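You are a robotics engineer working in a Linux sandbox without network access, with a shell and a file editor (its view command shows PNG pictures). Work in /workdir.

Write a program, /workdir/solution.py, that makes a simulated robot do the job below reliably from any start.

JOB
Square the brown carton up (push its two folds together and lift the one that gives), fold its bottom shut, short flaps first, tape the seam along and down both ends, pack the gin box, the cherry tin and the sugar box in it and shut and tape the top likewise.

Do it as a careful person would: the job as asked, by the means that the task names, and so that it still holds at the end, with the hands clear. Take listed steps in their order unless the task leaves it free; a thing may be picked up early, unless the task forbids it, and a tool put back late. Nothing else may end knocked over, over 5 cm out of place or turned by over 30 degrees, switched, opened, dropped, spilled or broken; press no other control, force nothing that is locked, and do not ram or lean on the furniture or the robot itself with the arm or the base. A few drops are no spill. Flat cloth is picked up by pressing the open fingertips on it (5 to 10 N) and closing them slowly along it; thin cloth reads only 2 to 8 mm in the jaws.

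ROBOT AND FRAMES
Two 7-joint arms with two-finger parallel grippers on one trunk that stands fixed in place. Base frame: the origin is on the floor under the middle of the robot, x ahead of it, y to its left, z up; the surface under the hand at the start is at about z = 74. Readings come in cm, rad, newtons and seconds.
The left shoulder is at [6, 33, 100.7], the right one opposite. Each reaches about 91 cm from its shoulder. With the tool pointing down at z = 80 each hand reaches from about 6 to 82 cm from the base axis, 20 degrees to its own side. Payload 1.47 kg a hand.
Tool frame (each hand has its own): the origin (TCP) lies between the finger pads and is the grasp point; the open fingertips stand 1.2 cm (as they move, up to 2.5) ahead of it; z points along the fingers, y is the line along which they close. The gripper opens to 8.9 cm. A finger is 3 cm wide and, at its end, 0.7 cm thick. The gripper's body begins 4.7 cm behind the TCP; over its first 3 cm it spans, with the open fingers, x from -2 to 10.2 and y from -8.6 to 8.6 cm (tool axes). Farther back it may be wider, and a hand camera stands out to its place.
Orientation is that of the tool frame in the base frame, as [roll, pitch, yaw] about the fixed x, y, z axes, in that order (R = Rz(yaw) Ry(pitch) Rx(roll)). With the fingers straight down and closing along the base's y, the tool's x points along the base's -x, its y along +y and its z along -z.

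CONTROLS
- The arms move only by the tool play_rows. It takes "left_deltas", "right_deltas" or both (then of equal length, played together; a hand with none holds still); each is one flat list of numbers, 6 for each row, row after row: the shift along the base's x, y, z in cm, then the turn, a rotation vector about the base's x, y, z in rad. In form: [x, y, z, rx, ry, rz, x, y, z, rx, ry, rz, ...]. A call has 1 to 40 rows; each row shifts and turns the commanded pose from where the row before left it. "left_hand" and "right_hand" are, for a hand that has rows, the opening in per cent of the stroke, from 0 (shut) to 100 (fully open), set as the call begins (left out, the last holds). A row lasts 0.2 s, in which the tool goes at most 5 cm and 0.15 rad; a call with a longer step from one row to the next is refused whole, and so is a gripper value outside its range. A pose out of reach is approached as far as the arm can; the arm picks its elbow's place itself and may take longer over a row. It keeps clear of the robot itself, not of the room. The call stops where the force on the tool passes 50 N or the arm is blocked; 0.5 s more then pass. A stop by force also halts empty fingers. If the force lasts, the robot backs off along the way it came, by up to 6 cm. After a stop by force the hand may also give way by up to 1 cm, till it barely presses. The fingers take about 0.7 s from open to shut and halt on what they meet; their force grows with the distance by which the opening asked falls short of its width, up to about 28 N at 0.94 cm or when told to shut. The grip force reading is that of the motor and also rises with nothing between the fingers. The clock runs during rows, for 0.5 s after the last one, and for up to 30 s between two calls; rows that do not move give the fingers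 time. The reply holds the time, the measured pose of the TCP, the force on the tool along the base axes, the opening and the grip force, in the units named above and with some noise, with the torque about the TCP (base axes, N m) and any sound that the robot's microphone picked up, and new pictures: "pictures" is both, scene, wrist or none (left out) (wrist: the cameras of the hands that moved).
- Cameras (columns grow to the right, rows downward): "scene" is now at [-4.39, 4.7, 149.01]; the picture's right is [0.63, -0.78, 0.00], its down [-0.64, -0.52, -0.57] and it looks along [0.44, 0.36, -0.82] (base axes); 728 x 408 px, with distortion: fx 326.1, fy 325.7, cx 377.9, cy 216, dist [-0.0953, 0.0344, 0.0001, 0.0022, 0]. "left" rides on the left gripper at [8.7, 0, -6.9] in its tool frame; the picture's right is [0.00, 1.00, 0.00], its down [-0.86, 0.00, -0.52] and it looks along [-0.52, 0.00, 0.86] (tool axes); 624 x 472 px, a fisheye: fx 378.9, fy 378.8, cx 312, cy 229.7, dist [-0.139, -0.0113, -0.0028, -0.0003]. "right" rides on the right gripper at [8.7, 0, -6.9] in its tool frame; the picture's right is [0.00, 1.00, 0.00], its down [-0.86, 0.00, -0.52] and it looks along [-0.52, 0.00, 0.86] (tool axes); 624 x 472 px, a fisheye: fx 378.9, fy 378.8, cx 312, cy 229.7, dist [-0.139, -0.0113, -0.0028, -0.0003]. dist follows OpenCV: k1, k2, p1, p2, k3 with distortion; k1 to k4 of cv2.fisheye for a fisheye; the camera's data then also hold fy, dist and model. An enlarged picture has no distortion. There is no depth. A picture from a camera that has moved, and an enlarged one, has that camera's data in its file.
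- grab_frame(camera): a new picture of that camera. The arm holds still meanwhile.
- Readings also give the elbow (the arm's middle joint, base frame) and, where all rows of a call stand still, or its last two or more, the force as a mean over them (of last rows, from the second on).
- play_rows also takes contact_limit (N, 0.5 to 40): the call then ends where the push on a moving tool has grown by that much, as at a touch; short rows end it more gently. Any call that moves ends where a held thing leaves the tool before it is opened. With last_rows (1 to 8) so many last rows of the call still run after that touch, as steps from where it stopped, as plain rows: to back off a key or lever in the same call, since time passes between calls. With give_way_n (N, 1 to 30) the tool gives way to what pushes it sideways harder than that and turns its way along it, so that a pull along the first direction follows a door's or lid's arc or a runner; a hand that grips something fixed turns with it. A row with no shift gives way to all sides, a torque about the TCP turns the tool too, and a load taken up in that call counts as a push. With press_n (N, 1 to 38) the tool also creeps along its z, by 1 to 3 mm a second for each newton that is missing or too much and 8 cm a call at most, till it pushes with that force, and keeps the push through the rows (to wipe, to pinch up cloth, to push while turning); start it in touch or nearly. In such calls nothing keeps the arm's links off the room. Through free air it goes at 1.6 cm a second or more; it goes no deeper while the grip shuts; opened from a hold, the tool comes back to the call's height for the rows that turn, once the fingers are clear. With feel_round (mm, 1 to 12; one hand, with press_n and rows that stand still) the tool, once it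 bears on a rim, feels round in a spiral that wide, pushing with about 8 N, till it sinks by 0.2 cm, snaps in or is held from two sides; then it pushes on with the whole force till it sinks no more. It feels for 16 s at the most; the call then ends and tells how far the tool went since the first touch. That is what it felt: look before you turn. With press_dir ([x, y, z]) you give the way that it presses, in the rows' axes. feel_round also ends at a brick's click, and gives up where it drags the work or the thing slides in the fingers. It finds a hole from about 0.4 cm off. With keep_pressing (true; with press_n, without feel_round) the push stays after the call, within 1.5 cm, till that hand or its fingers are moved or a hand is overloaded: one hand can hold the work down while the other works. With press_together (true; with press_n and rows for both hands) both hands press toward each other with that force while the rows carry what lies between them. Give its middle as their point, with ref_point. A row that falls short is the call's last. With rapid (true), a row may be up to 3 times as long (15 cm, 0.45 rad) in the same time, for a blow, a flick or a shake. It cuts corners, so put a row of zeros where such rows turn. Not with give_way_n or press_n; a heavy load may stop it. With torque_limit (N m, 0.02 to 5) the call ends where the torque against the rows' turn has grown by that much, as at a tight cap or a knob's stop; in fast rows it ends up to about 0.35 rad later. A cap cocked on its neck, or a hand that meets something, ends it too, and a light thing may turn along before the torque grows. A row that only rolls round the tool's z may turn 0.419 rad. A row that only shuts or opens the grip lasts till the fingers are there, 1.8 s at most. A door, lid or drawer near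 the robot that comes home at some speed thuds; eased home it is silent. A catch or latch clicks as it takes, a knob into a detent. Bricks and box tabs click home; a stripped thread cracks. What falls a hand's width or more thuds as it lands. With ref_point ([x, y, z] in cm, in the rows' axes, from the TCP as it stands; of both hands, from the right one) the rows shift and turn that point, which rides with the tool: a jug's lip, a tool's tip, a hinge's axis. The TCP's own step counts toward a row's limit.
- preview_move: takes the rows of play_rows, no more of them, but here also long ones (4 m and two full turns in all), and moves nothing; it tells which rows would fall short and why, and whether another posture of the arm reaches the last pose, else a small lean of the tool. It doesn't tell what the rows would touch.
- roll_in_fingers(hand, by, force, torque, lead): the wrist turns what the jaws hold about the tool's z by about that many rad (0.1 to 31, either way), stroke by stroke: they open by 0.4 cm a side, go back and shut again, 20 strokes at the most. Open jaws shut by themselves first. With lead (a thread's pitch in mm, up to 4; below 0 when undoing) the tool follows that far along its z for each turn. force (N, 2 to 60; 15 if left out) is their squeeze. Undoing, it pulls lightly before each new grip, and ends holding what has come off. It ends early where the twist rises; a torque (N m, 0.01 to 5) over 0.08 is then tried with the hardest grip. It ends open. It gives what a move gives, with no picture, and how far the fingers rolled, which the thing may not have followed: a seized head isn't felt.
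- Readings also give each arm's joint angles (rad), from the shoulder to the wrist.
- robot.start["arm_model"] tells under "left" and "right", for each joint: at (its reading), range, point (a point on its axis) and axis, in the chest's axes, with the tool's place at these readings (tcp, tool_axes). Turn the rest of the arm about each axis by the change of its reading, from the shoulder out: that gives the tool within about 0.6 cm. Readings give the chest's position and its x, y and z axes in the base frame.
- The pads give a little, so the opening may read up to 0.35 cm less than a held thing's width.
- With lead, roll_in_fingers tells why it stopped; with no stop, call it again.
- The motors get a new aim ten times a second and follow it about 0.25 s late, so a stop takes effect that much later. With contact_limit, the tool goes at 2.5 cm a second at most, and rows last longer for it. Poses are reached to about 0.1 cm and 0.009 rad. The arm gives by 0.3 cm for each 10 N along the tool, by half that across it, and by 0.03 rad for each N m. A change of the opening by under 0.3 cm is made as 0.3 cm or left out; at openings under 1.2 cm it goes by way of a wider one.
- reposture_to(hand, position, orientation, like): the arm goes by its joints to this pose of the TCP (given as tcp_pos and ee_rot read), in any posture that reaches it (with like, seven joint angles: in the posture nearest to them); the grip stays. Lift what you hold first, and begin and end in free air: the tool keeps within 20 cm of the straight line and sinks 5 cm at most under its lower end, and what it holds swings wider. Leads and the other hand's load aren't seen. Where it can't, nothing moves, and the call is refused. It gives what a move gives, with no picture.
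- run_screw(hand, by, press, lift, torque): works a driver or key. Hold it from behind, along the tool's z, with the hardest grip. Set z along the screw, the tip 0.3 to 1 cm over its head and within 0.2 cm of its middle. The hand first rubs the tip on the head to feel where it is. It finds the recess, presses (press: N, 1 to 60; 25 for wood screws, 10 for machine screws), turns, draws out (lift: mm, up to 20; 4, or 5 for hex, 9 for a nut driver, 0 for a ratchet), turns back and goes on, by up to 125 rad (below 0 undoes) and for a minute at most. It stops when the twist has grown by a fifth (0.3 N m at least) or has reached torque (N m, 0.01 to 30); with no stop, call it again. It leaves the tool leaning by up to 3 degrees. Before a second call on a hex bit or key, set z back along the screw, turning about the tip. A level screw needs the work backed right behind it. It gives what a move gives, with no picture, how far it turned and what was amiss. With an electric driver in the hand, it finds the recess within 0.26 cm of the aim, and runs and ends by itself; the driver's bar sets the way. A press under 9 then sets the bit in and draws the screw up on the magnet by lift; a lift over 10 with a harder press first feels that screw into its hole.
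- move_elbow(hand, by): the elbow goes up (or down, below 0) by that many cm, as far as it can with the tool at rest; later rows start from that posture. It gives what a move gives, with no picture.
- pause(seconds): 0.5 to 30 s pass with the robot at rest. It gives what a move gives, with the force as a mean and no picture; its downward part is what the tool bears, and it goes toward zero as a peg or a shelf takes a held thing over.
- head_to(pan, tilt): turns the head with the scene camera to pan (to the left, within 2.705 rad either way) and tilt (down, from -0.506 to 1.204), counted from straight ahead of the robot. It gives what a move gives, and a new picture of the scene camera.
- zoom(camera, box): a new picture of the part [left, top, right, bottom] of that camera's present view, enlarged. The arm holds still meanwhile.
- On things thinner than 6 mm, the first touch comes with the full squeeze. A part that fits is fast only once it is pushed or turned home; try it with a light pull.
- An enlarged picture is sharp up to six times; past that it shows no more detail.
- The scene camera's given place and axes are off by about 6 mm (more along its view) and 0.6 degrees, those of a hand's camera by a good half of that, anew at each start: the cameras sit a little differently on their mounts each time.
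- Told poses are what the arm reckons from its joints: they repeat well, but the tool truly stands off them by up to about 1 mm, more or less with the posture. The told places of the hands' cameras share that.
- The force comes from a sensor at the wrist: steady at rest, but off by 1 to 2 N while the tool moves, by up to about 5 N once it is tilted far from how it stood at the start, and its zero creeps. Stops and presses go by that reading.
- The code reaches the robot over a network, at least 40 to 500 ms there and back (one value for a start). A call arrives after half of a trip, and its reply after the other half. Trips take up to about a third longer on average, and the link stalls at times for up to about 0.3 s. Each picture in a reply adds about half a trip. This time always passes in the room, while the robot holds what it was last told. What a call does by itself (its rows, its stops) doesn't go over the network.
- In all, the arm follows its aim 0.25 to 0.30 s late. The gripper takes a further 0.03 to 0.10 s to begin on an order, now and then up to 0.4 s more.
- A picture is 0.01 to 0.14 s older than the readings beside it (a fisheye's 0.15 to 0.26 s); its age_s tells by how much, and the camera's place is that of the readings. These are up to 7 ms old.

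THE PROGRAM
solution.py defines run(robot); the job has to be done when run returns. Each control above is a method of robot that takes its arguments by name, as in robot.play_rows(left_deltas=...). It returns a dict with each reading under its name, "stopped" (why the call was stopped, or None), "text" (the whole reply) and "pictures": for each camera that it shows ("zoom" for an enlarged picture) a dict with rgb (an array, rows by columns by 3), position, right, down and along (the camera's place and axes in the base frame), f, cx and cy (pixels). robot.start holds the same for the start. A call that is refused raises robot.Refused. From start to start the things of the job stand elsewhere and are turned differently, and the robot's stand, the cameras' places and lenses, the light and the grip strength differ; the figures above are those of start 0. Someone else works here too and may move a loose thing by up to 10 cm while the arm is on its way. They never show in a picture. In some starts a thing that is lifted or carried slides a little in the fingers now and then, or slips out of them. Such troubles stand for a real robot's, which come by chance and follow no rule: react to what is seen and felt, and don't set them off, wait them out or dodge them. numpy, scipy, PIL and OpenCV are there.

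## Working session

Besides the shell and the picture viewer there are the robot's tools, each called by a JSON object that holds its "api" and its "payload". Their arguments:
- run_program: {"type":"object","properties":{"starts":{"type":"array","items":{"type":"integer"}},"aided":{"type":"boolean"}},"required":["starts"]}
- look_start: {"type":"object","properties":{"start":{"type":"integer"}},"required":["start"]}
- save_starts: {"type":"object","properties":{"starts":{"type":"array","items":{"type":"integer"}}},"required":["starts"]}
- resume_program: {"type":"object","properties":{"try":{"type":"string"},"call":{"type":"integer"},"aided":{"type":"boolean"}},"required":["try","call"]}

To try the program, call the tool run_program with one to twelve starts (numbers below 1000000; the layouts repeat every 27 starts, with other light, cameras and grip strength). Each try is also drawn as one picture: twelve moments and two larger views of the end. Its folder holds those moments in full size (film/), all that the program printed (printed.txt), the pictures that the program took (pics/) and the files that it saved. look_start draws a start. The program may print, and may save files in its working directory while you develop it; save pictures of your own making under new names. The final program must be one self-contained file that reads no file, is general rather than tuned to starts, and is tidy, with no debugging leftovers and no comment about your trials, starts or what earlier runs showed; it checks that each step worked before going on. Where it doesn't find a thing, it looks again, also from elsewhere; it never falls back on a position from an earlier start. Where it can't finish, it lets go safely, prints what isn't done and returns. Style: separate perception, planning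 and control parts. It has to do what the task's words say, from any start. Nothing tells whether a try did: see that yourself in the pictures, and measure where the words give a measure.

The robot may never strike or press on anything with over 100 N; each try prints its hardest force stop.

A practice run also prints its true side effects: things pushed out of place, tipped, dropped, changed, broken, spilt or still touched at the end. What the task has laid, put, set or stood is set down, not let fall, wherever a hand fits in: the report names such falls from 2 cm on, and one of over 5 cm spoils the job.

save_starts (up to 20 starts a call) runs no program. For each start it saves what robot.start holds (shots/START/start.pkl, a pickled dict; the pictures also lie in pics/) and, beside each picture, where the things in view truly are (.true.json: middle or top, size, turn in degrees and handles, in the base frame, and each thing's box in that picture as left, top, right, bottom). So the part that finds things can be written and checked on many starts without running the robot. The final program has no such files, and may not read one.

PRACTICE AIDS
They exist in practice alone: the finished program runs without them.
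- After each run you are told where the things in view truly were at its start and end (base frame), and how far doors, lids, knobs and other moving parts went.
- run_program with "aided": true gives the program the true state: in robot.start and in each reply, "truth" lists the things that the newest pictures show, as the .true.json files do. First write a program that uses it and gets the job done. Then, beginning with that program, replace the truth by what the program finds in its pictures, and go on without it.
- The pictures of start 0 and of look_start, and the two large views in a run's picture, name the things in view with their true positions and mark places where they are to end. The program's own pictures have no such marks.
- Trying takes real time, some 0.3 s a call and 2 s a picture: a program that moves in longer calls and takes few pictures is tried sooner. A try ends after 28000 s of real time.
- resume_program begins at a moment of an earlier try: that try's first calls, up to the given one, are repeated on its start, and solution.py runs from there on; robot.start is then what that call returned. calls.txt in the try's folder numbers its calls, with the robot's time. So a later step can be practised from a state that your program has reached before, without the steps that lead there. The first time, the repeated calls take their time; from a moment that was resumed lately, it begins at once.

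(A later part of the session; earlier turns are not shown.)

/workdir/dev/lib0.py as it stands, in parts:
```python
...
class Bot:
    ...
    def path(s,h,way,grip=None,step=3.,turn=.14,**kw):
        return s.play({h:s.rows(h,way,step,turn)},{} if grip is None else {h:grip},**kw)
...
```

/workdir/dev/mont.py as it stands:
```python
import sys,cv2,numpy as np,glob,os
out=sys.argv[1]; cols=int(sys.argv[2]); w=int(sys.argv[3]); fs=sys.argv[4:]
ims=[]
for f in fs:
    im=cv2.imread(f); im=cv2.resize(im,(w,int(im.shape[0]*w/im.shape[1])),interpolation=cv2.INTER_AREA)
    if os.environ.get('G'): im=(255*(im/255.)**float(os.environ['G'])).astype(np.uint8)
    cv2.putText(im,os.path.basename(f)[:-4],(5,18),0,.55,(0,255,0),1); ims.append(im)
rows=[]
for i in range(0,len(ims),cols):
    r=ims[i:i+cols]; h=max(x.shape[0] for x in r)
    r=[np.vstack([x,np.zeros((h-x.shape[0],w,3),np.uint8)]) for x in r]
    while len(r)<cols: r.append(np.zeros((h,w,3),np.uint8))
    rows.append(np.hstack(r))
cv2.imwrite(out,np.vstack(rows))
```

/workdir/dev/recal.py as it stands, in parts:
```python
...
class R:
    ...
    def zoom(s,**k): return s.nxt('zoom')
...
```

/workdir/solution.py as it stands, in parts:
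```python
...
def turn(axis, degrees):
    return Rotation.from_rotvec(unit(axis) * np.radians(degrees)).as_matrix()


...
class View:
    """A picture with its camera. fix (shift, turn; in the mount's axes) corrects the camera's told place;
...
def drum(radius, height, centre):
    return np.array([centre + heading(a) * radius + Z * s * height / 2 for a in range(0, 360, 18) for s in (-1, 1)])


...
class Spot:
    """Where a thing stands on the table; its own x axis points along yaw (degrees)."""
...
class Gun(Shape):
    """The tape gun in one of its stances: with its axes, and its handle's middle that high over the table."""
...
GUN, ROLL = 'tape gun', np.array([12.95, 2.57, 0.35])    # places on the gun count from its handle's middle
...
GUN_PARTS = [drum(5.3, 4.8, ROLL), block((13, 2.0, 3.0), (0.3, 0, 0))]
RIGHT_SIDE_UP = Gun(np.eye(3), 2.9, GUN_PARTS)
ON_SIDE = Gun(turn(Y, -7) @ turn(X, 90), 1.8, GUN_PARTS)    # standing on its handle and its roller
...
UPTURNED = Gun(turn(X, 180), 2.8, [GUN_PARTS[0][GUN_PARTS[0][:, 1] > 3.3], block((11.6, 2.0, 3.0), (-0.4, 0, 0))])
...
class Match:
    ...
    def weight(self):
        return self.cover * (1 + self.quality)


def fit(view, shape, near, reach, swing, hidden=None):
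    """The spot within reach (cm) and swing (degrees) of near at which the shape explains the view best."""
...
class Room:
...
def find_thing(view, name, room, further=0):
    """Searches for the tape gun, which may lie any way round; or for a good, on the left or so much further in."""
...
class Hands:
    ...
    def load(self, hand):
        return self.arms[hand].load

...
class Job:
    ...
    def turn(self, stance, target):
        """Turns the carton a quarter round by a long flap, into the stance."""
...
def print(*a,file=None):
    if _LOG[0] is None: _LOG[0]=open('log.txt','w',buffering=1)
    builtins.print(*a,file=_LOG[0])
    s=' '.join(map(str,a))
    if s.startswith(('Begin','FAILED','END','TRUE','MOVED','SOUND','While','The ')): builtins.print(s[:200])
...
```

{"api": "run_program", "payload": {"starts": [108,126,129,130,131,134,111,115,119,121,124,133], "aided": true}}

```text
start 108: the program ran to its end; ended at 789 s after 448 calls; force stops 0; side effects: none; picture: runs/085_start108/film.png
truly, at the start (base frame, cm): brown carton middle [39.6, 23.5, 74.2], turned -70.0 degrees; gin box middle [53.5, 53.3, 75.7], turned -89.0 degrees; brown carton inside top [35.4, 21.9, 82.3], turned -70.0 degrees; cherry tin middle [39.7, 45.9, 76.0], turned -33.0 degrees; sugar box middle [62.4, 52.1, 75.7], turned -66.0 degrees; brown carton back wall middle [45.1, 8.5, 75.1], turned to 178.0 degrees (shut 90.0, open 0.0); brown carton back bottom flap middle [36.5, 5.3, 75.1], turned to 0.0 degrees (shut 90.0, open 0.0); brown carton back top flap middle [53.7, 11.6, 75.1], turned to 0.0 degrees (shut 90.0, open 0.0); brown carton left bottom flap middle [30.0, 24.2, 74.8], turned to 0.0 degrees (shut 90.0, open 0.0); brown carton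 left wall middle [38.2, 27.2, 74.8], turned to 2.0 degrees (shut 90.0, open 0.0); red tape gun middle [53.2, -12.4, 76.9], turned -11.0 degrees; brown carton front bottom flap middle [31.0, 20.3, 74.2], turned to 0.0 degrees (shut 90.0, open 0.0); brown carton front top flap middle [48.1, 26.6, 74.2], turned to 0.0 degrees (shut 90.0, open 0.0); brown carton left top flap middle [46.4, 30.3, 74.8], turned to 0.0 degrees (shut 90.0, open 0.0)
truly, at the end (base frame, cm): brown carton middle [49.8, 16.6, 79.2], turned 2.0 degrees; gin box middle [50.8, 9.2, 76.4], turned -44.0 degrees; cherry tin middle [57.6, 11.1, 76.7], turned -104.0 degrees; sugar box middle [43.4, 5.1, 76.5], turned 47.0 degrees; brown carton left top flap middle [42.1, 8.2, 83.9], turned to 89.9 degrees (shut 90.0, open 0.0)
truly, parts that move: brown carton back wall turns from 90 (shut) to 0 (open) degrees: 178 at the start, 45 to 178 on the way, 91.1 at the end; brown carton back bottom flap turns from 90 (shut) to 0 (open) degrees: 0 at the start, 0 to 90.3 on the way, 90 at the end; brown carton back top flap turns from 90 (shut) to 0 (open) degrees: 0 at the start, -0.2 to 90.3 on the way, 90.1 at the end; brown carton left bottom flap turns from 90 (shut) to 0 (open) degrees: 0 at the start, 0 to 153.4 on the way, 89.7 at the end; brown carton left wall turns from 90 (shut) to 0 (open) degrees: 2 at the start, 2 to 135 on the way, 88.9 at the end; brown carton front bottom flap turns from 90 (shut) to 0 (open) degrees: 0 at the start, -0.2 to 90.3 on the way, 90 at the end; brown carton front top flap turns from 90 (shut) to 0 (open) degrees: 0 at the start, 0 to 90.3 on the way, 90.2 at the end; brown carton left top flap turns from 90 (shut) to 0 (open) degrees: 0 at the start, 0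 to 126.9 on the way, 89.9 at the end
END after 20 park call 448 real 1557

start 126: the program ran to its end; ended at 685 s after 416 calls; force stops 0; side effects: none; picture: runs/085_start126/film.png
truly, at the start (base frame, cm): brown carton middle [37.8, 24.4, 74.2], turned -92.0 degrees; gin box middle [58.6, 54.4, 75.7], turned 1.0 degrees; brown carton inside top [33.4, 24.6, 82.3], turned -92.0 degrees; cherry tin middle [39.1, 51.5, 76.0], turned -19.0 degrees; sugar box middle [28.7, 46.4, 75.7], turned 6.0 degrees; brown carton back wall middle [37.2, 8.4, 75.1], turned to 178.0 degrees (shut 90.0, open 0.0); brown carton back top flap middle [46.3, 8.0, 75.1], turned to 0.0 degrees (shut 90.0, open 0.0); brown carton back bottom flap middle [28.0, 8.8, 75.1], turned to 0.0 degrees (shut 90.0, open 0.0); red tape gun middle [47.4, -10.4, 76.9], turned -19.0 degrees; brown carton front top flap middle [46.9, 24.0, 74.2], turned to 0.0 degrees (shut 90.0, open 0.0); brown carton front bottom flap middle [28.7, 24.8, 74.2], turned to 0.0 degrees (shut 90.0, open 0.0); brown carton left wall middle [38.0, 28.4, 74.8], turned to 2.0 degrees (shut 90.0, open 0.0); brown carton left top flap middle [46.7, 28.0, 74.8], turned to 0.0 degrees (shut 90.0, open 0.0); brown carton left bottom flap middle [29.3, 28.8, 74.8], turned to 0.0 degrees (shut 90.0, open 0.0); leaflet middle [75.3, 16.8, 87.3], turned -89.0 degrees
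truly, at the end (base frame, cm): brown carton middle [45.8, 6.1, 87.1], turned -2.0 degrees; gin box middle [58.6, 54.4, 75.7], turned 1.0 degrees; brown carton inside top [46.1, 14.3, 91.6], turned -2.0 degrees; cherry tin middle [39.1, 51.5, 76.0], turned -19.0 degrees; sugar box middle [28.7, 46.4, 75.7], turned 6.0 degrees; brown carton left bottom flap middle [38.3, 14.4, 91.8], turned to 89.9 degrees (shut 90.0, open 0.0); brown carton left wall middle [34.2, 14.7, 87.1], turned to 87.6 degrees (shut 90.0, open 0.0); brown carton back bottom flap middle [46.8, 18.4, 92.2], turned to 90.2 degrees (shut 90.0, open 0.0); brown carton back wall middle [47.0, 22.5, 87.1], turned to 92.4 degrees (shut 90.0, open 0.0); brown carton front bottom flap middle [45.9, 10.2, 92.2], turned to 90.2 degrees (shut 90.0, open 0.0); brown carton left top flap middle [34.2, 14.7, 78.4], turned to 0.0 degrees (shut 90.0, open 0.0); brown carton right bottom flap middle [54.5, 14.2, 91.8], turned to 89.9 degrees (shut 90.0, open 0.0)
truly, parts that move: brown carton back wall turns from 90 (shut) to 0 (open) degrees: 178 at the start, 45 to 178 on the way, 92.4 at the end; brown carton back top flap turns from 90 (shut) to 0 (open) degrees: 0 at the start, -0.6 to 1.2 on the way, 1.2 at the end; brown carton back bottom flap turns from 90 (shut) to 0 (open) degrees: 0 at the start, 0 to 90.3 on the way, 90.2 at the end; brown carton front top flap turns from 90 (shut) to 0 (open) degrees: 0 at the start, -0.7 to 1 on the way, -0.6 at the end; brown carton front bottom flap turns from 90 (shut) to 0 (open) degrees: 0 at the start, 0 to 90.3 on the way, 90.2 at the end; brown carton left wall turns from 90 (shut) to 0 (open) degrees: 2 at the start, 2 to 135 on the way, 87.6 at the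 end; brown carton left top flap turns from 90 (shut) to 0 (open) degrees: 0 at the start, 0 to 0 on the way, 0 at the end; brown carton left bottom flap turns from 90 (shut) to 0 (open) degrees: 0 at the start, 0 to 150 on the way, 89.9 at the end
SOUND 195 heard: thud
Beginning a step anew: a move did not get to its end: stopped in row 5 (right hand): the held thing left the tool; the commanded pose is now the measured one.
Beginning a step anew: the tape gun does not lie flat in the open.
Beginning a step anew: the tape gun does not lie flat in the open.
Beginning a step anew: something is in the way of a hand.
TRUE MOVE 317 red tape gun [35.7 -2.4 78.9] [35.6 -3.4 79. ] -11.0 88
Beginning a step anew: something is in the way of a hand.
Beginning a step anew: something is in the way of a hand.
Beginning a step anew: something is in the way of a hand.
Beginning a step anew: something is in the way of a hand.
Beginning a step anew: something is in the way of a hand.
FAILED in 7 lay_gun_aside
END after 7 lay_gun_aside call 416 real 1137

start 129: the program ran to its end; ended at 783 s after 443 calls; force stops 0; side effects: none; picture: runs/085_start129/film.png
truly, at the start (base frame, cm): brown carton middle [40.7, 19.7, 74.2], turned -98.0 degrees; gin box middle [62.6, 33.8, 75.7], turned -96.0 degrees; brown carton inside top [36.3, 20.3, 82.3], turned -98.0 degrees; cherry tin middle [50.6, 44.9, 76.0], turned -48.0 degrees; sugar box middle [39.5, 46.9, 75.7], turned -95.0 degrees; brown carton back wall middle [38.6, 3.9, 75.1], turned to 178.0 degrees (shut 90.0, open 0.0); brown carton back top flap middle [47.6, 2.7, 75.1], turned to 0.0 degrees (shut 90.0, open 0.0); brown carton back bottom flap middle [29.5, 5.1, 75.1], turned to 0.0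 degrees (shut 90.0, open 0.0); brown carton front top flap middle [49.8, 18.5, 74.2], turned to 0.0 degrees (shut 90.0, open 0.0); brown carton front bottom flap middle [31.7, 20.9, 74.2], turned to 0.0 degrees (shut 90.0, open 0.0); brown carton left wall middle [41.2, 23.7, 74.8], turned to 2.0 degrees (shut 90.0, open 0.0); brown carton left top flap middle [49.9, 22.5, 74.8], turned to 0.0 degrees (shut 90.0, open 0.0); brown carton left bottom flap middle [32.6, 24.9, 74.8], turned to 0.0 degrees (shut 90.0, open 0.0); red tape gun middle [52.9, -17.4, 76.9], turned 14.0 degrees
truly, at the end (base frame, cm): brown carton middle [49.5, 14.0, 79.2], turned 2.0 degrees; gin box middle [48.8, 5.3, 76.4], turned 136.0 degrees; brown carton inside top [49.8, 5.8, 74.8], turned 2.0 degrees; cherry tin middle [42.1, 3.1, 76.7], turned 60.0 degrees; sugar box middle [56.3, 9.0, 76.5], turned -133.0 degrees
truly, parts that move: brown carton back wall turns from 90 (shut) to 0 (open) degrees: 178 at the start, 45 to 178 on the way, 91 at the end; brown carton back top flap turns from 90 (shut) to 0 (open) degrees: 0 at the start, -0.3 to 90.3 on the way, 90.1 at the end; brown carton back bottom flap turns from 90 (shut) to 0 (open) degrees: 0 at the start, 0 to 90.3 on the way, 90 at the end; brown carton front top flap turns from 90 (shut) to 0 (open) degrees: 0 at the start, 0 to 90.3 on the way, 90.2 at the end; brown carton front bottom flap turns from 90 (shut) to 0 (open) degrees: 0 at the start, -0.2 to 90.3 on the way, 90 at the end; brown carton left wall turns from 90 (shut) to 0 (open) degrees: 2 at the start, 2 to 135 on the way, 89 at the end; brown carton left top flap turns from 90 (shut) to 0 (open) degrees: 0 at the start, 0 to 122.9 on the way, 89.9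 at the end; brown carton left bottom flap turns from 90 (shut) to 0 (open) degrees: 0 at the start, 0 to 151.3 on the way, 89.7 at the end
END after 20 park call 443 real 1493

start 130: the program ran to its end; ended at 961 s after 471 calls; force stops 0; side effects: none; picture: runs/085_start130/film.png
truly, at the start (base frame, cm): gin box middle [81.8, 39.1, 75.7], turned 148.0 degrees; brown carton inside top [60.3, 8.8, 82.3], turned -113.0 degrees; cherry tin middle [69.3, 29.3, 76.0], turned -41.0 degrees; sugar box middle [57.8, 37.4, 75.7], turned 75.0 degrees; brown carton back bottom flap middle [49.9, -4.2, 75.1], turned to 0.0 degrees (shut 90.0, open 0.0); brown carton back wall middle [58.3, -7.7, 75.1], turned to 178.0 degrees (shut 90.0, open 0.0); brown carton back top flap middle [66.8, -11.2, 75.1], turned to 0.0 degrees (shut 90.0, open 0.0); brown carton front bottom flap middle [56.0, 10.5, 74.2], turned to 0.0 degrees (shut 90.0, open 0.0); brown carton left bottom flap middle [57.9, 14.1, 74.8], turned to 0.0 degrees (shut 90.0, open 0.0); brown carton left wall middle [66.0, 10.8, 74.8], turned to 2.0 degrees (shut 90.0, open 0.0); brown carton front top flap middle [72.9, 3.6, 74.2], turned to 0.0 degrees (shut 90.0, open 0.0); red tape gun middle [72.5, -25.6, 76.9], turned 15.0 degrees; brown carton left top flap middle [74.1, 7.4, 74.8], turned to 0.0 degrees (shut 90.0, open 0.0)
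truly, at the end (base frame, cm): brown carton middle [53.8, 12.1, 79.2], turned -3.0 degrees; gin box middle [54.8, 4.4, 76.4], turned 130.0 degrees; brown carton inside top [53.4, 3.9, 74.8], turned -3.0 degrees; cherry tin middle [61.6, 5.7, 76.7], turned -118.0 degrees; sugar box middle [47.1, 1.3, 76.5], turned -139.0 degrees
truly, parts that move: brown carton back bottom flap turns from 90 (shut) to 0 (open) degrees: 0 at the start, 0 to 90.3 on the way, 90 at the end; brown carton back wall turns from 90 (shut) to 0 (open) degrees: 178 at the start, 45 to 178 on the way, 91.2 at the end; brown carton back top flap turns from 90 (shut) to 0 (open) degrees: 0 at the start, 0 to 90.3 on the way, 90.1 at the end; brown carton front bottom flap turns from 90 (shut) to 0 (open) degrees: 0 at the start, 0 to 90.3 on the way, 90 at the end; brown carton left bottom flap turns from 90 (shut) to 0 (open) degrees: 0 at the start, 0 to 150.5 on the way, 89.7 at the end; brown carton left wall turns from 90 (shut) to 0 (open) degrees: 2 at the start, 2 to 135 on the way, 88.8 at the end; brown carton front top flap turns from 90 (shut) to 0 (open) degrees: 0 at the start, -0.9 to 90.3 on the way, 90.3 at the end; brown carton left top flap turns from 90 (shut) to 0 (open) degrees: 0 at the start, 0 to 124 on the way, 90 at the end
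END after 20 park call 471 real 1661

start 131: the program ran to its end; ended at 788 s after 452 calls; force stops 0; side effects: none; picture: runs/085_start131/film.png
truly, at the start (base frame, cm): brown carton middle [52.1, 14.8, 74.2], turned -72.0 degrees; gin box middle [68.7, 44.6, 75.7], turned 0.0 degrees; brown carton inside top [47.9, 13.5, 82.3], turned -72.0 degrees; cherry tin middle [61.0, 33.6, 76.0], turned -21.0 degrees; sugar box middle [46.9, 39.0, 75.7], turned -117.0 degrees; brown carton back bottom flap middle [48.2, -3.2, 75.1], turned to 0.0 degrees (shut 90.0, open 0.0); brown carton front bottom flap middle [43.4, 12.1, 74.2], turned to 0.0 degrees (shut 90.0, open 0.0); brown carton left bottom flap middle [42.6, 16.0, 74.8], turned to 0.0 degrees (shut 90.0, open 0.0); brown carton left wall middle [50.9, 18.6, 74.8], turned to 2.0 degrees (shut 90.0, open 0.0); brown carton back wall middle [56.9, -0.4, 75.1], turned to 178.0 degrees (shut 90.0, open 0.0); brown carton left top flap middle [59.2, 21.3, 74.8], turned to 0.0 degrees (shut 90.0, open 0.0); brown carton front top flap middle [60.8, 17.6, 74.2], turned to 0.0 degrees (shut 90.0, open 0.0); brown carton back top flap middle [65.6, 2.3, 75.1], turned to 0.0 degrees (shut 90.0, open 0.0)
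truly, at the end (base frame, cm): brown carton middle [50.0, 13.8, 79.2], turned 2.0 degrees; gin box middle [49.7, 4.6, 76.4], turned 136.0 degrees; brown carton inside top [50.3, 5.6, 74.8], turned 2.0 degrees; cherry tin middle [43.0, 2.6, 76.7], turned 87.0 degrees; sugar box middle [57.1, 8.4, 76.5], turned -133.0 degrees
truly, parts that move: brown carton back bottom flap turns from 90 (shut) to 0 (open) degrees: 0 at the start, 0 to 90.3 on the way, 90 at the end; brown carton front bottom flap turns from 90 (shut) to 0 (open) degrees: 0 at the start, 0 to 90.3 on the way, 90 at the end; brown carton left bottom flap turns from 90 (shut) to 0 (open) degrees: 0 at the start, 0 to 150.7 on the way, 89.7 at the end; brown carton left wall turns from 90 (shut) to 0 (open) degrees: 2 at the start, 2 to 135 on the way, 88.9 at the end; brown carton back wall turns from 90 (shut) to 0 (open) degrees: 178 at the start, 45 to 178 on the way, 91.1 at the end; brown carton left top flap turns from 90 (shut) to 0 (open) degrees: 0 at the start, 0 to 125.2 on the way, 89.9 at the end; brown carton front top flap turns from 90 (shut) to 0 (open) degrees: 0 at the start, 0 to 90.3 on the way, 90.2 at the end; brown carton back top flap turns from 90 (shut) to 0 (open) degrees: 0 at the start, -0.2 to 90.3 on the way, 90.1 at the end
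END after 20 park call 452 real 1488

start 134: the program ran to its end; ended at 916 s after 449 calls; force stops 0; side effects: none; picture: runs/085_start134/film.png
truly, at the start (base frame, cm): gin box middle [71.9, 44.2, 75.7], turned 48.0 degrees; brown carton inside top [50.5, 20.4, 82.3], turned -101.0 degrees; cherry tin middle [60.6, 45.9, 76.0], turned 19.0 degrees; sugar box middle [43.3, 44.1, 75.7], turned -117.0 degrees; brown carton back bottom flap middle [42.9, 5.6, 75.1], turned to 0.0 degrees (shut 90.0, open 0.0); brown carton back wall middle [51.8, 3.9, 75.1], turned to 178.0 degrees (shut 90.0, open 0.0); brown carton right bottom flap middle [42.5, 1.6, 74.5], turned to -0.0 degrees (shut 90.0, open 0.0); brown carton back top flap middle [60.8, 2.1, 75.1], turned to 0.0 degrees (shut 90.0, open 0.0); brown carton left bottom flap middle [47.1, 25.2, 74.8], turned to 0.0 degrees (shut 90.0, open 0.0); brown carton front bottom flap middle [45.9, 21.3, 74.2], turned to 0.0 degrees (shut 90.0, open 0.0); brown carton left wall middle [55.7, 23.5, 74.8], turned to 2.0 degrees (shut 90.0, open 0.0); red tape gun middle [56.7, -21.8, 76.9], turned -2.0 degrees; brown carton front top flap middle [63.9, 17.8, 74.2], turned to 0.0 degrees (shut 90.0, open 0.0); brown carton left top flap middle [64.2, 21.8, 74.8], turned to 0.0 degrees (shut 90.0, open 0.0)
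truly, at the end (base frame, cm): brown carton middle [49.6, 13.8, 79.2], turned 2.0 degrees; gin box middle [49.2, 4.9, 76.4], turned -45.0 degrees; brown carton inside top [49.8, 5.6, 74.8], turned 2.0 degrees; cherry tin middle [42.5, 2.8, 76.7], turned 126.0 degrees; sugar box middle [56.8, 8.6, 76.5], turned -133.0 degrees
truly, parts that move: brown carton back bottom flap turns from 90 (shut) to 0 (open) degrees: 0 at the start, 0 to 90.3 on the way, 90 at the end; brown carton back wall turns from 90 (shut) to 0 (open) degrees: 178 at the start, 45 to 178 on the way, 91.1 at the end; brown carton right bottom flap turns from 90 (shut) to 0 (open) degrees: -0 at the start, -0 to 150.8 on the way, 89.7 at the end; brown carton back top flap turns from 90 (shut) to 0 (open) degrees: 0 at the start, -0.2 to 90.3 on the way, 90.1 at the end; brown carton left bottom flap turns from 90 (shut) to 0 (open) degrees: 0 at the start, 0 to 152.2 on the way, 89.7 at the end; brown carton front bottom flap turns from 90 (shut) to 0 (open) degrees: 0 at the start, 0 to 90.3 on the way, 90 at the end; brown carton left wall turns from 90 (shut) to 0 (open) degrees: 2 at the start, 2 to 135 on the way, 88.9 at the end; brown carton front top flap turns from 90 (shut) to 0 (open) degrees: 0 at the start, 0 to 90.3 on the way, 90.2 at the end
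The gun has to swing [-0.13 -0.38  0.27  2.68 -0.64  0.07  0.82]
END after 20 park call 449 real 1670

start 111: the program ran to its end; ended at 871 s after 434 calls; force stops 0; side effects: none; picture: runs/085_start111/film.png
truly, at the start (base frame, cm): brown carton middle [49.2, 23.5, 74.2], turned -85.0 degrees; gin box middle [68.7, 42.1, 75.7], turned -120.0 degrees; brown carton inside top [44.7, 23.1, 82.3], turned -85.0 degrees; cherry tin middle [44.6, 50.3, 76.0], turned 150.0 degrees; sugar box middle [52.0, 41.1, 75.7], turned -178.0 degrees; brown carton back wall middle [50.5, 7.6, 75.1], turned to 178.0 degrees (shut 90.0, open 0.0); brown carton back top flap middle [59.6, 8.3, 75.1], turned to 0.0 degrees (shut 90.0, open 0.0); brown carton back bottom flap middle [41.4, 6.8, 75.1], turned to 0.0 degrees (shut 90.0, open 0.0); brown carton left bottom flap middle [40.1, 26.8, 74.8], turned to 0.0 degrees (shut 90.0, open 0.0); brown carton front bottom flap middle [40.1, 22.7, 74.2], turned to 0.0 degrees (shut 90.0, open 0.0); brown carton left wall middle [48.9, 27.5, 74.8], turned to 2.0 degrees (shut 90.0, open 0.0); brown carton front top flap middle [58.3, 24.2, 74.2], turned to 0.0 degrees (shut 90.0, open 0.0); brown carton left top flap middle [57.6, 28.2, 74.8], turned to 0.0 degrees (shut 90.0, open 0.0); red tape gun middle [72.6, -18.4, 76.9], turned -3.0 degrees; leaflet middle [89.8, 13.0, 87.3], turned -88.0 degrees
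truly, at the end (base frame, cm): brown carton middle [50.0, 13.9, 79.2], turned 1.0 degrees; gin box middle [49.5, 5.0, 76.4], turned 136.0 degrees; brown carton inside top [50.2, 5.7, 74.8], turned 1.0 degrees; cherry tin middle [42.7, 3.0, 76.7], turned -102.0 degrees; sugar box middle [57.0, 9.0, 76.5], turned 47.0 degrees
truly, parts that move: brown carton back wall turns from 90 (shut) to 0 (open) degrees: 178 at the start, 45 to 178 on the way, 91.1 at the end; brown carton back top flap turns from 90 (shut) to 0 (open) degrees: 0 at the start, -0.3 to 90.3 on the way, 90.1 at the end; brown carton back bottom flap turns from 90 (shut) to 0 (open) degrees: 0 at the start, -0.7 to 90.3 on the way, 90 at the end; brown carton left bottom flap turns from 90 (shut) to 0 (open) degrees: 0 at the start, 0 to 150.3 on the way, 89.7 at the end; brown carton front bottom flap turns from 90 (shut) to 0 (open) degrees: 0 at the start, -0.8 to 90.3 on the way, 90 at the end; brown carton left wall turns from 90 (shut) to 0 (open) degrees: 2 at the start, 2 to 135 on the way, 88.9 at the end; brown carton front top flap turns from 90 (shut) to 0 (open) degrees: 0 at the start, 0 to 90.3 on the way, 90.2 at the end; brown carton left top flap turns from 90 (shut) to 0 (open) degrees: 0 at the start, 0 to 123.7 on the way, 89.9 at the end
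END after 20 park call 434 real 1604

start 115: the program ran to its end; ended at 890 s after 470 calls; force stops 0; side effects: none; picture: runs/085_start115/film.png
truly, at the start (base frame, cm): brown carton middle [61.8, 11.0, 74.2], turned -90.0 degrees; gin box middle [80.5, 38.7, 75.7], turned 42.0 degrees; brown carton inside top [57.3, 11.0, 82.3], turned -90.0 degrees; cherry tin middle [67.5, 36.5, 76.0], turned 156.0 degrees; sugar box middle [49.1, 28.2, 75.7], turned 99.0 degrees; brown carton back bottom flap middle [52.7, -5.0, 75.1], turned to 0.0 degrees (shut 90.0, open 0.0); brown carton back wall middle [61.8, -5.0, 75.1], turned to 178.0 degrees (shut 90.0, open 0.0); brown carton front bottom flap middle [52.7, 11.0, 74.2], turned to 0.0 degrees (shut 90.0, open 0.0); brown carton left bottom flap middle [53.1, 15.0, 74.8], turned to 0.0 degrees (shut 90.0, open 0.0); brown carton back top flap middle [70.9, -5.0, 75.1], turned to 0.0 degrees (shut 90.0, open 0.0); brown carton left wall middle [61.8, 15.0, 74.8], turned to 2.0 degrees (shut 90.0, open 0.0); red tape gun middle [66.7, -26.8, 76.9], turned -2.0 degrees; brown carton front top flap middle [70.9, 11.0, 74.2], turned to 0.0 degrees (shut 90.0, open 0.0); brown carton left top flap middle [70.5, 15.0, 74.8], turned to 0.0 degrees (shut 90.0, open 0.0)
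truly, at the end (base frame, cm): brown carton middle [54.1, 12.1, 79.2], turned -3.0 degrees; gin box middle [53.2, 3.1, 76.4], turned -49.0 degrees; brown carton inside top [53.7, 3.9, 74.8], turned -3.0 degrees; cherry tin middle [46.4, 2.0, 76.7], turned -103.0 degrees; sugar box middle [60.7, 6.2, 76.5], turned 42.0 degrees
truly, parts that move: brown carton back bottom flap turns from 90 (shut) to 0 (open) degrees: 0 at the start, 0 to 90.3 on the way, 90 at the end; brown carton back wall turns from 90 (shut) to 0 (open) degrees: 178 at the start, 45 to 178 on the way, 91.2 at the end; brown carton front bottom flap turns from 90 (shut) to 0 (open) degrees: 0 at the start, -0.1 to 90.3 on the way, 90 at the end; brown carton left bottom flap turns from 90 (shut) to 0 (open) degrees: 0 at the start, 0 to 152 on the way, 89.7 at the end; brown carton back top flap turns from 90 (shut) to 0 (open) degrees: 0 at the start, -0.3 to 90.3 on the way, 90.1 at the end; brown carton left wall turns from 90 (shut) to 0 (open) degrees: 2 at the start, 2 to 135 on the way, 88.8 at the end; brown carton front top flap turns from 90 (shut) to 0 (open) degrees: 0 at the start, 0 to 90.3 on the way, 90.2 at the end; brown carton left top flap turns from 90 (shut) to 0 (open) degrees: 0 at the start, 0 to 126.1 on the way, 89.9 at the end
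Beginning a step anew: a move did not get to its end: stopped in row 4 (left hand): the held thing left the tool; the commanded pose is now the measured one.
END after 20 park call 470 real 1604

start 119: the program ran to its end; ended at 830 s after 439 calls; force stops 0; side effects: none; picture: runs/085_start119/film.png
truly, at the start (base frame, cm): gin box middle [68.6, 40.5, 75.7], turned -122.0 degrees; brown carton inside top [56.7, 18.9, 82.3], turned -96.0 degrees; cherry tin middle [55.1, 38.0, 76.0], turned 75.0 degrees; sugar box middle [43.1, 39.7, 75.7], turned 179.0 degrees; brown carton back bottom flap middle [50.3, 3.6, 75.1], turned to 0.0 degrees (shut 90.0, open 0.0); brown carton back wall middle [59.3, 2.5, 75.1], turned to 178.0 degrees (shut 90.0, open 0.0); brown carton back top flap middle [68.4, 1.5, 75.1], turned to 0.0 degrees (shut 90.0, open 0.0); brown carton front bottom flap middle [52.0, 19.4, 74.2], turned to 0.0 degrees (shut 90.0, open 0.0); brown carton left bottom flap middle [52.9, 23.4, 74.8], turned to 0.0 degrees (shut 90.0, open 0.0); brown carton left wall middle [61.5, 22.4, 74.8], turned to 2.0 degrees (shut 90.0, open 0.0); red tape gun middle [68.1, -22.9, 76.9], turned -6.0 degrees; brown carton front top flap middle [70.2, 17.4, 74.2], turned to 0.0 degrees (shut 90.0, open 0.0); brown carton left top flap middle [70.2, 21.4, 74.8], turned to 0.0 degrees (shut 90.0, open 0.0)
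truly, at the end (base frame, cm): brown carton middle [49.6, 13.8, 79.2], turned 2.0 degrees; gin box middle [49.0, 5.0, 76.4], turned 136.0 degrees; brown carton inside top [49.8, 5.6, 74.8], turned 2.0 degrees; cherry tin middle [42.4, 2.9, 76.7], turned -177.0 degrees; sugar box middle [56.4, 8.6, 76.5], turned 46.0 degrees
truly, parts that move: brown carton back bottom flap turns from 90 (shut) to 0 (open) degrees: 0 at the start, 0 to 90.3 on the way, 90 at the end; brown carton back wall turns from 90 (shut) to 0 (open) degrees: 178 at the start, 45 to 178 on the way, 91.1 at the end; brown carton back top flap turns from 90 (shut) to 0 (open) degrees: 0 at the start, -0.7 to 90.3 on the way, 90.1 at the end; brown carton front bottom flap turns from 90 (shut) to 0 (open) degrees: 0 at the start, -0.2 to 90.3 on the way, 90 at the end; brown carton left bottom flap turns from 90 (shut) to 0 (open) degrees: 0 at the start, 0 to 151.2 on the way, 89.7 at the end; brown carton left wall turns from 90 (shut) to 0 (open) degrees: 2 at the start, 2 to 135 on the way, 88.9 at the end; brown carton front top flap turns from 90 (shut) to 0 (open) degrees: 0 at the start, 0 to 90.3 on the way, 90.2 at the end; brown carton left top flap turns from 90 (shut) to 0 (open) degrees: 0 at the start, 0 to 124 on the way, 89.9 at the end
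The gun has to swing [ 1.15 -0.69 -0.62  2.53  0.33  0.19  1.31]
The gun has to swing [ 0.19 -0.01 -0.08  2.29 -0.96  0.17  1.1 ]
END after 20 park call 439 real 1541

start 121: the program ran to its end; ended at 857 s after 441 calls; force stops 0; side effects: none; picture: runs/085_start121/film.png
truly, at the start (base frame, cm): gin box middle [75.7, 42.1, 75.7], turned -159.0 degrees; brown carton inside top [55.7, 17.0, 82.3], turned -102.0 degrees; cherry tin middle [52.0, 44.4, 76.0], turned -129.0 degrees; sugar box middle [43.1, 39.6, 75.7], turned 110.0 degrees; brown carton back bottom flap middle [48.0, 2.3, 75.1], turned to 0.0 degrees (shut 90.0, open 0.0); brown carton right bottom flap middle [47.6, -1.7, 74.5], turned to -0.0 degrees (shut 90.0, open 0.0); brown carton back wall middle [56.9, 0.5, 75.1], turned to 178.0 degrees (shut 90.0, open 0.0); brown carton front bottom flap middle [51.2, 18.0, 74.2], turned to 0.0 degrees (shut 90.0, open 0.0); brown carton left bottom flap middle [52.3, 21.8, 74.8], turned to 0.0 degrees (shut 90.0, open 0.0); brown carton left wall middle [60.9, 20.1, 74.8], turned to 2.0 degrees (shut 90.0, open 0.0); brown carton back top flap middle [65.9, -1.3, 75.1], turned to 0.0 degrees (shut 90.0, open 0.0); brown carton front top flap middle [69.1, 14.3, 74.2], turned to 0.0 degrees (shut 90.0, open 0.0); brown carton left top flap middle [69.5, 18.3, 74.8], turned to 0.0 degrees (shut 90.0, open 0.0); red tape gun middle [61.7, -21.8, 76.9], turned -2.0 degrees
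truly, at the end (base frame, cm): brown carton middle [50.0, 14.0, 79.2], turned 2.0 degrees; gin box middle [49.6, 5.1, 76.4], turned -45.0 degrees; brown carton inside top [50.2, 5.8, 74.8], turned 2.0 degrees; cherry tin middle [43.0, 3.3, 76.7], turned -21.0 degrees; sugar box middle [57.1, 8.8, 76.5], turned 47.0 degrees
truly, parts that move: brown carton back bottom flap turns from 90 (shut) to 0 (open) degrees: 0 at the start, 0 to 90.3 on the way, 90 at the end; brown carton right bottom flap turns from 90 (shut) to 0 (open) degrees: -0 at the start, -0 to 149.5 on the way, 89.7 at the end; brown carton back wall turns from 90 (shut) to 0 (open) degrees: 178 at the start, 45 to 178 on the way, 91.1 at the end; brown carton front bottom flap turns from 90 (shut) to 0 (open) degrees: 0 at the start, -0.2 to 90.3 on the way, 90 at the end; brown carton left bottom flap turns from 90 (shut) to 0 (open) degrees: 0 at the start, 0 to 151.1 on the way, 89.7 at the end; brown carton left wall turns from 90 (shut) to 0 (open) degrees: 2 at the start, 2 to 135 on the way, 88.9 at the end; brown carton back top flap turns from 90 (shut) to 0 (open) degrees: 0 at the start, -0.4 to 90.3 on the way, 90.1 at the end; brown carton front top flap turns from 90 (shut) to 0 (open) degrees: 0 at the start, 0 to 90.3 on the way, 90.2 at the end
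END after 20 park call 441 real 1556

start 124: the program ran to its end; ended at 800 s after 457 calls; force stops 0; side effects: none; picture: runs/085_start124/film.png
truly, at the start (base frame, cm): brown carton middle [57.7, 17.8, 74.2], turned -80.0 degrees; gin box middle [67.7, 40.8, 75.7], turned 86.0 degrees; brown carton inside top [53.3, 17.1, 82.3], turned -80.0 degrees; cherry tin middle [58.0, 39.6, 76.0], turned -83.0 degrees; sugar box middle [45.3, 42.4, 75.7], turned 160.0 degrees; brown carton back bottom flap middle [51.4, 0.5, 75.1], turned to 0.0 degrees (shut 90.0, open 0.0); brown carton back wall middle [60.4, 2.1, 75.1], turned to 178.0 degrees (shut 90.0, open 0.0); brown carton front bottom flap middle [48.7, 16.3, 74.2], turned to 0.0 degrees (shut 90.0, open 0.0); brown carton left bottom flap middle [48.4, 20.3, 74.8], turned to 0.0 degrees (shut 90.0, open 0.0); red tape gun middle [61.6, -19.0, 76.9], turned -10.0 degrees; brown carton back top flap middle [69.4, 3.6, 75.1], turned to 0.0 degrees (shut 90.0, open 0.0); brown carton left wall middle [57.0, 21.8, 74.8], turned to 2.0 degrees (shut 90.0, open 0.0); brown carton front top flap middle [66.7, 19.4, 74.2], turned to 0.0 degrees (shut 90.0, open 0.0); brown carton left top flap middle [65.6, 23.3, 74.8], turned to 0.0 degrees (shut 90.0, open 0.0)
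truly, at the end (base frame, cm): brown carton middle [49.6, 13.7, 79.2], turned 2.0 degrees; gin box middle [49.2, 4.9, 76.4], turned -45.0 degrees; brown carton inside top [49.9, 5.5, 74.8], turned 2.0 degrees; cherry tin middle [42.6, 2.9, 76.7], turned 25.0 degrees; sugar box middle [56.8, 8.8, 76.5], turned 48.0 degrees
truly, parts that move: brown carton back bottom flap turns from 90 (shut) to 0 (open) degrees: 0 at the start, 0 to 90.3 on the way, 90 at the end; brown carton back wall turns from 90 (shut) to 0 (open) degrees: 178 at the start, 45 to 178 on the way, 91.1 at the end; brown carton front bottom flap turns from 90 (shut) to 0 (open) degrees: 0 at the start, 0 to 90.3 on the way, 90 at the end; brown carton left bottom flap turns from 90 (shut) to 0 (open) degrees: 0 at the start, 0 to 152.9 on the way, 89.7 at the end; brown carton back top flap turns from 90 (shut) to 0 (open) degrees: 0 at the start, -0.1 to 90.3 on the way, 90.1 at the end; brown carton left wall turns from 90 (shut) to 0 (open) degrees: 2 at the start, 2 to 135 on the way, 88.9 at the end; brown carton front top flap turns from 90 (shut) to 0 (open) degrees: 0 at the start, 0 to 90.3 on the way, 90.2 at the end; brown carton left top flap turns from 90 (shut) to 0 (open) degrees: 0 at the start, 0 to 124.5 on the way, 89.9 at the end
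TRUE MOVE 273 sugar box [45.3 42.4 75.7] [45.8 36.2 75.7] 156.0 0
TRUE MOVE 274 sugar box [45.8 36.2 75.7] [46.2 33.1 75.7] 156.0 0
Beginning a step anew: the sugar box is not between the fingers.
END after 20 park call 457 real 1565

start 133: the program ran to its end; ended at 918 s after 505 calls; force stops 0; side effects: none; picture: runs/085_start133/film.png
truly, at the start (base frame, cm): brown carton middle [60.6, 14.4, 74.2], turned -91.0 degrees; gin box middle [84.1, 43.7, 75.7], turned 23.0 degrees; brown carton inside top [56.1, 14.4, 82.3], turned -91.0 degrees; cherry tin middle [72.0, 36.9, 76.0], turned -160.0 degrees; sugar box middle [61.1, 35.5, 75.7], turned -170.0 degrees; brown carton back bottom flap middle [51.1, -1.5, 75.1], turned to 0.0 degrees (shut 90.0, open 0.0); brown carton back wall middle [60.3, -1.6, 75.1], turned to 178.0 degrees (shut 90.0, open 0.0); brown carton front bottom flap middle [51.4, 14.5, 74.2], turned to 0.0 degrees (shut 90.0, open 0.0); brown carton left bottom flap middle [51.9, 18.5, 74.8], turned to 0.0 degrees (shut 90.0, open 0.0); brown carton left wall middle [60.6, 18.4, 74.8], turned to 2.0 degrees (shut 90.0, open 0.0); brown carton back top flap middle [69.4, -1.8, 75.1], turned to 0.0 degrees (shut 90.0, open 0.0); brown carton front top flap middle [69.7, 14.2, 74.2], turned to 0.0 degrees (shut 90.0, open 0.0); brown carton left top flap middle [69.4, 18.2, 74.8], turned to 0.0 degrees (shut 90.0, open 0.0)
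truly, at the end (base frame, cm): brown carton middle [59.7, 7.3, 79.2], turned -9.0 degrees; gin box middle [57.8, -1.7, 76.4], turned 124.0 degrees; brown carton inside top [58.4, -0.8, 74.8], turned -9.0 degrees; cherry tin middle [50.8, -2.0, 76.7], turned -64.0 degrees; sugar box middle [65.6, 0.8, 76.5], turned 36.0 degrees
truly, parts that move: brown carton back bottom flap turns from 90 (shut) to 0 (open) degrees: 0 at the start, 0 to 90.3 on the way, 90 at the end; brown carton back wall turns from 90 (shut) to 0 (open) degrees: 178 at the start, 45 to 178 on the way, 91.1 at the end; brown carton front bottom flap turns from 90 (shut) to 0 (open) degrees: 0 at the start, -0.1 to 90.3 on the way, 90 at the end; brown carton left bottom flap turns from 90 (shut) to 0 (open) degrees: 0 at the start, 0 to 149.7 on the way, 89.7 at the end; brown carton left wall turns from 90 (shut) to 0 (open) degrees: 2 at the start, 2 to 135 on the way, 88.9 at the end; brown carton back top flap turns from 90 (shut) to 0 (open) degrees: 0 at the start, -0.7 to 90.3 on the way, 90.1 at the end; brown carton front top flap turns from 90 (shut) to 0 (open) degrees: 0 at the start, -1.9 to 90.3 on the way, 90.2 at the end; brown carton left top flap turns from 90 (shut) to 0 (open) degrees: 0 at the start, -0.1 to 122.4 on the way, 90 at the end
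END after 20 park call 505 real 1624
```

```bash
cd /workdir; awk '/== 7 /{f=1} f' runs/085_start126/log.txt | grep -a "^find\|^  gun (\|^hoist \|^Beginning\|^shove \|missed\|^at t\|^shoved\|^carton\|^exit\|^left\|in shove_gun" | cut -c1-150 | sed 's/l \[[^|]*| //' | head -50; ls runs/085_start126/pics | grep png | tail -52 | tr '\n' ' '
```

```text
at t 313.3 | r [43.11, -5.87, 111.11] F[0.1, -1.1, 0.2] w0.0
Beginning a step anew: a move did not get to its end: stopped in row 5 (right hand): the held thing left the tool; the commanded pose is now the measu
find tape gun (48.3 -9.0 -15.2) 0.81  on side
shove (48.3 -9.0 -15.2) [-8.  0.  0.] 1 (8, 0)
at t 344.9 | r [60.84, -12.8, 87.31] F[0.3, 0.0, -0.5] w0.0
shoved t 362.6 | r [57.59, -12.74, 84.05] F[0.9, -0.6, 1.5] w0.0
  gun ([41.6, -7.2, 80.0], -19.0, 90, [[32.7, -4.1, 81.1]])
find tape gun (31.2 -3.2 -17.9) 0.82  on side
Beginning a step anew: the tape gun does not lie flat in the open.
find tape gun (31.1 -3.2 -18.0) 0.82  on side
shove (31.1 -3.2 -18.0) [ 6.13 -5.14  0.  ] 1 (8, 0)
at t 401.4 | r [43.47, -7.52, 87.14] F[0.0, 0.1, 0.5] w0.0
shoved t 440.9 | r [51.2, -7.87, 85.44] F[0.2, -0.8, -0.2] w0.0
  gun ([37.8, -3.0, 79.0], -8.0, 91, [[28.5, -1.7, 77.2]])
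find tape gun (36.2 -2.7 -6.1) 0.81  on side
Beginning a step anew: the tape gun does not lie flat in the open.
find tape gun (36.3 -2.5 -5.4) 0.81  on side
shove (36.3 -2.5 -5.4) [ 4.   -6.93  0.  ] 1 (8, 0)
at t 478.6 | r [49.22, -4.05, 92.19] F[0.1, -0.4, -0.2] w0.0
Beginning a step anew: something is in the way of a hand.
  File "solution.py", line 2084, in shove_gun
find tape gun (34.8 -3.2 -8.4) 0.81  on side
shove (34.8 -3.2 -8.4) [ 6.13 -5.14  0.  ] 1 (8, 0)
at t 511.0 | r [47.61, -5.43, 92.32] F[0.5, 0.0, 0.5] w0.0
Beginning a step anew: something is in the way of a hand.
  File "solution.py", line 2084, in shove_gun
find tape gun (35.1 -2.8 -7.6) 0.81  on side
shove (35.1 -2.8 -7.6) [ 4.   -6.93  0.  ] 1 (8, 0)
at t 543.7 | r [47.89, -4.83, 92.3] F[0.5, 0.3, 0.6] w0.0
Beginning a step anew: something is in the way of a hand.
  File "solution.py", line 2084, in shove_gun
find tape gun (35.2 -2.3 -10.0) 0.82  on side
shove (35.2 -2.3 -10.0) [ 4.   -6.93  0.  ] 1 (8, 0)
at t 576.8 | r [48.03, -4.97, 92.25] F[0.1, -0.1, 0.9] w0.0
Beginning a step anew: something is in the way of a hand.
  File "solution.py", line 2084, in shove_gun
find tape gun (35.5 -1.8 -12.1) 0.8  on side
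shove (35.5 -1.8 -12.1) [ 4.   -6.93  0.  ] 1 (8, 0)
at t 609.6 | r [48.14, -4.89, 92.29] F[0.2, -0.3, 0.5] w0.0
Beginning a step anew: something is in the way of a hand.
  File "solution.py", line 2084, in shove_gun
find tape gun (35.9 -1.3 -13.1) 0.79  on side
shove (35.9 -1.3 -13.1) [ 4.   -6.93  0.  ] 1 (8, 0)
at t 642.8 | r [48.59, -4.64, 92.21] F[0.6, -0.2, 0.7] w0.0
Beginning a step anew: something is in the way of a hand.
  File "solution.py", line 2084, in shove_gun
find tape gun (36.1 -1.1 -13.4) 0.79  on side
shove (36.1 -1.1 -13.4) [ 4.   -6.93  0.  ] 1 (8, 0)
at t 676.0 | r [48.76, -4.47, 92.26] F[0.3, 0.1, 0.5] w0.0
  File "solution.py", line 2084, in shove_gun
136_right.png 148_right.png 155_right.png 157_zoom.png 169_scene.png 171_right.png 194_scene.png 195_right.png 216_right.png 223_zoom.png 224_zoom.png 227_scene.png 235_right.png 239_zoom.png 240_scene.png 268_scene.png 273_zoom.png 274_scene.png 280_right.png 283_zoom.png 284_scene.png 324_scene.png 329_zoom.png 330_scene.png 336_right.png 340_zoom.png 341_scene.png 345_scene.png 353_right.png 357_zoom.png 358_scene.png 362_scene.png 370_right.png 374_zoom.png 375_scene.png 379_scene.png 387_right.png 391_zoom.png 392_scene.png 396_scene.png 404_right.png 408_zoom.png 409_scene.png 413_scene.png 421_right.png 425_zoom.png 426_scene.png 430_scene.png 438_right.png 442_zoom.png 443_scene.png 447_scene.png 
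```

```bash
cd /workdir && P=runs/085_start126/pics; python3 dev/mont.py pics/a.png 3 500 $P/239_zoom.png $P/273_zoom.png $P/329_zoom.png $P/345_scene.png $P/374_zoom.png $P/442_zoom.png
```

```text
(no output)
```

View /workdir/pics/a.png

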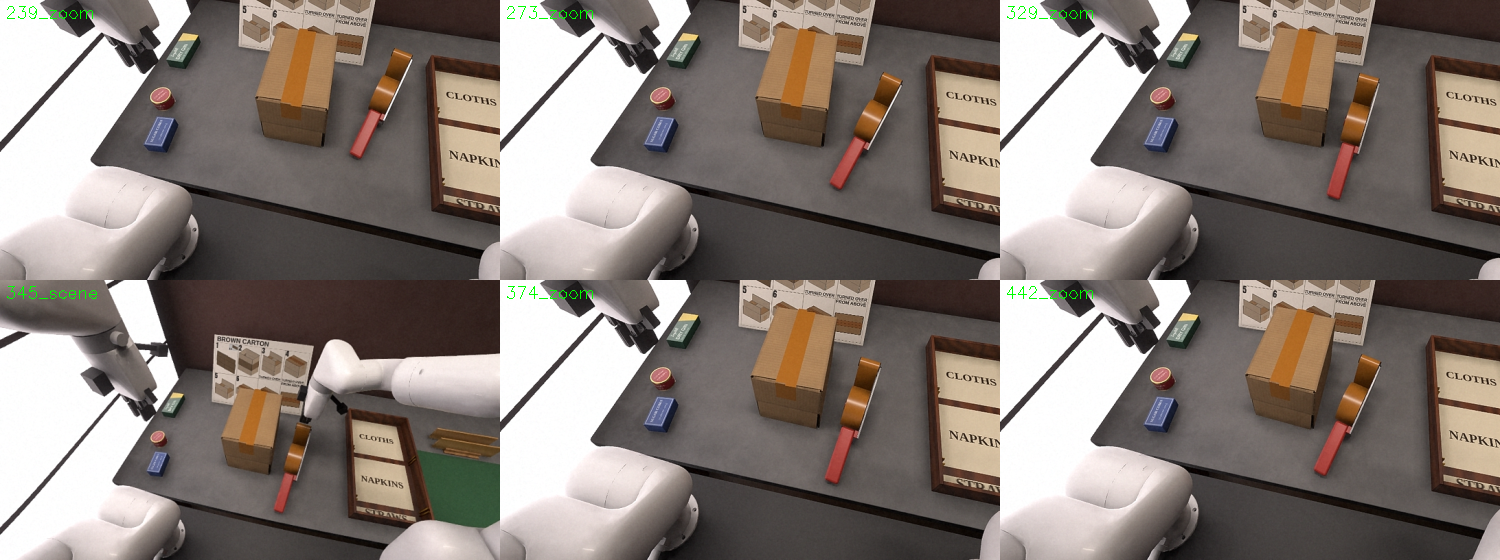

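```bash
cd /workdir && cat > dev/t_side.py <<'E'
import sys,json,glob,pickle,re; sys.path.insert(0,'/workdir')
from solution import *
from builtins import print
from PIL import Image
from multiprocessing import Pool
NOSEP=[np.vstack([drum(1.1,4.8,np.array([23.6,-3.3,.35])),drum(1.1,4.8,np.array([17.5,3.5,.35]))])]
ST={'flat':RIGHT_SIDE_UP,'up':UPTURNED,'side':ON_SIDE,'sideN':Gun(turn(Y,-7)@turn(X,90),1.8,GUN_PARTS+NOSEP),'roll':Gun(turn(Y,-20.4)@turn(X,-90),3.2,GUN_PARTS),'rollN':Gun(turn(Y,-20.4)@turn(X,-90),3.2,GUN_PARTS+NOSEP)}
def one(a):
    d,f=a; ck=pickle.load(open(d+'ck0.pkl','rb')); r=ck['room']; room=Room(r[0],r[1],Spot(*r[2]))
    p=json.load(open(f[:-4]+'.json')); p['rgb']=np.array(Image.open(f).convert('RGB'))
    v=View(p,ck['fix']['scene']*0,r[:2]); m=find_thing(v,GUN,room); out=f'{d[5:-1]} {f[-12:-9]} '
    ms={k:fit(v,s,m.spot,6,20) for k,s in ST.items()}; w=max(x.weight() for x in ms.values())
    return out+' '.join(f'{k} {x.quality:.2f}/{x.weight()/w:.2f}' for k,x in ms.items())+' best '+str([(k,round(x.spot.x,1),round(x.spot.y,1),round(x.spot.yaw)) for k,x in ms.items() if x.weight()==w])
jobs=[]
for a in sys.argv[1:]:
    d,ns=a.split(':'); d='runs/'+d+'/'; Z_=sorted(glob.glob(d+'pics/*zoom.png'))
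    jobs+=[(d,[f for f in Z_ if int(f[-12:-9])>=int(n)][0]) for n in ns.split(',')]
with Pool(8) as P:
    for l in P.map(one,jobs): print(l)
E
for r in 084_start17 084_start26 083_start17 083_start21 083_start22 083_start15 083_start0 083_start14 084_start9; do echo $r $(ls runs/$r/pics | grep zoom.png | awk -F_ '$1>100{printf "%s ",$1}' | cut -c1-100); done
```

```text
084_start17 130 148 165 186
084_start26 141 159
083_start17 106 111 119 122 133 160 181 200 219 237 256 275 293 310 328 346 364 382 399 416 433 449 466 483
083_start21 105 111 119 123 133 161 197 218 251 279 297 313 330 348 364 381 397 413 438 448 477
083_start22 108 115 123 126 137 170 206 228 265 289 326 334 355 365 391 429 460 477 494 511 528 545 562 579 596
083_start15 103 111 118 127 130 141 169 189 209 232 291 312 327 342 357 372 387 402 417 432 447
083_start0 106 113 121 125 135 166 181 196 217 232 249 263 280 314 339 370 400
083_start14 104 112 120 124 135 164 259 275
084_start9 135 173 204
```

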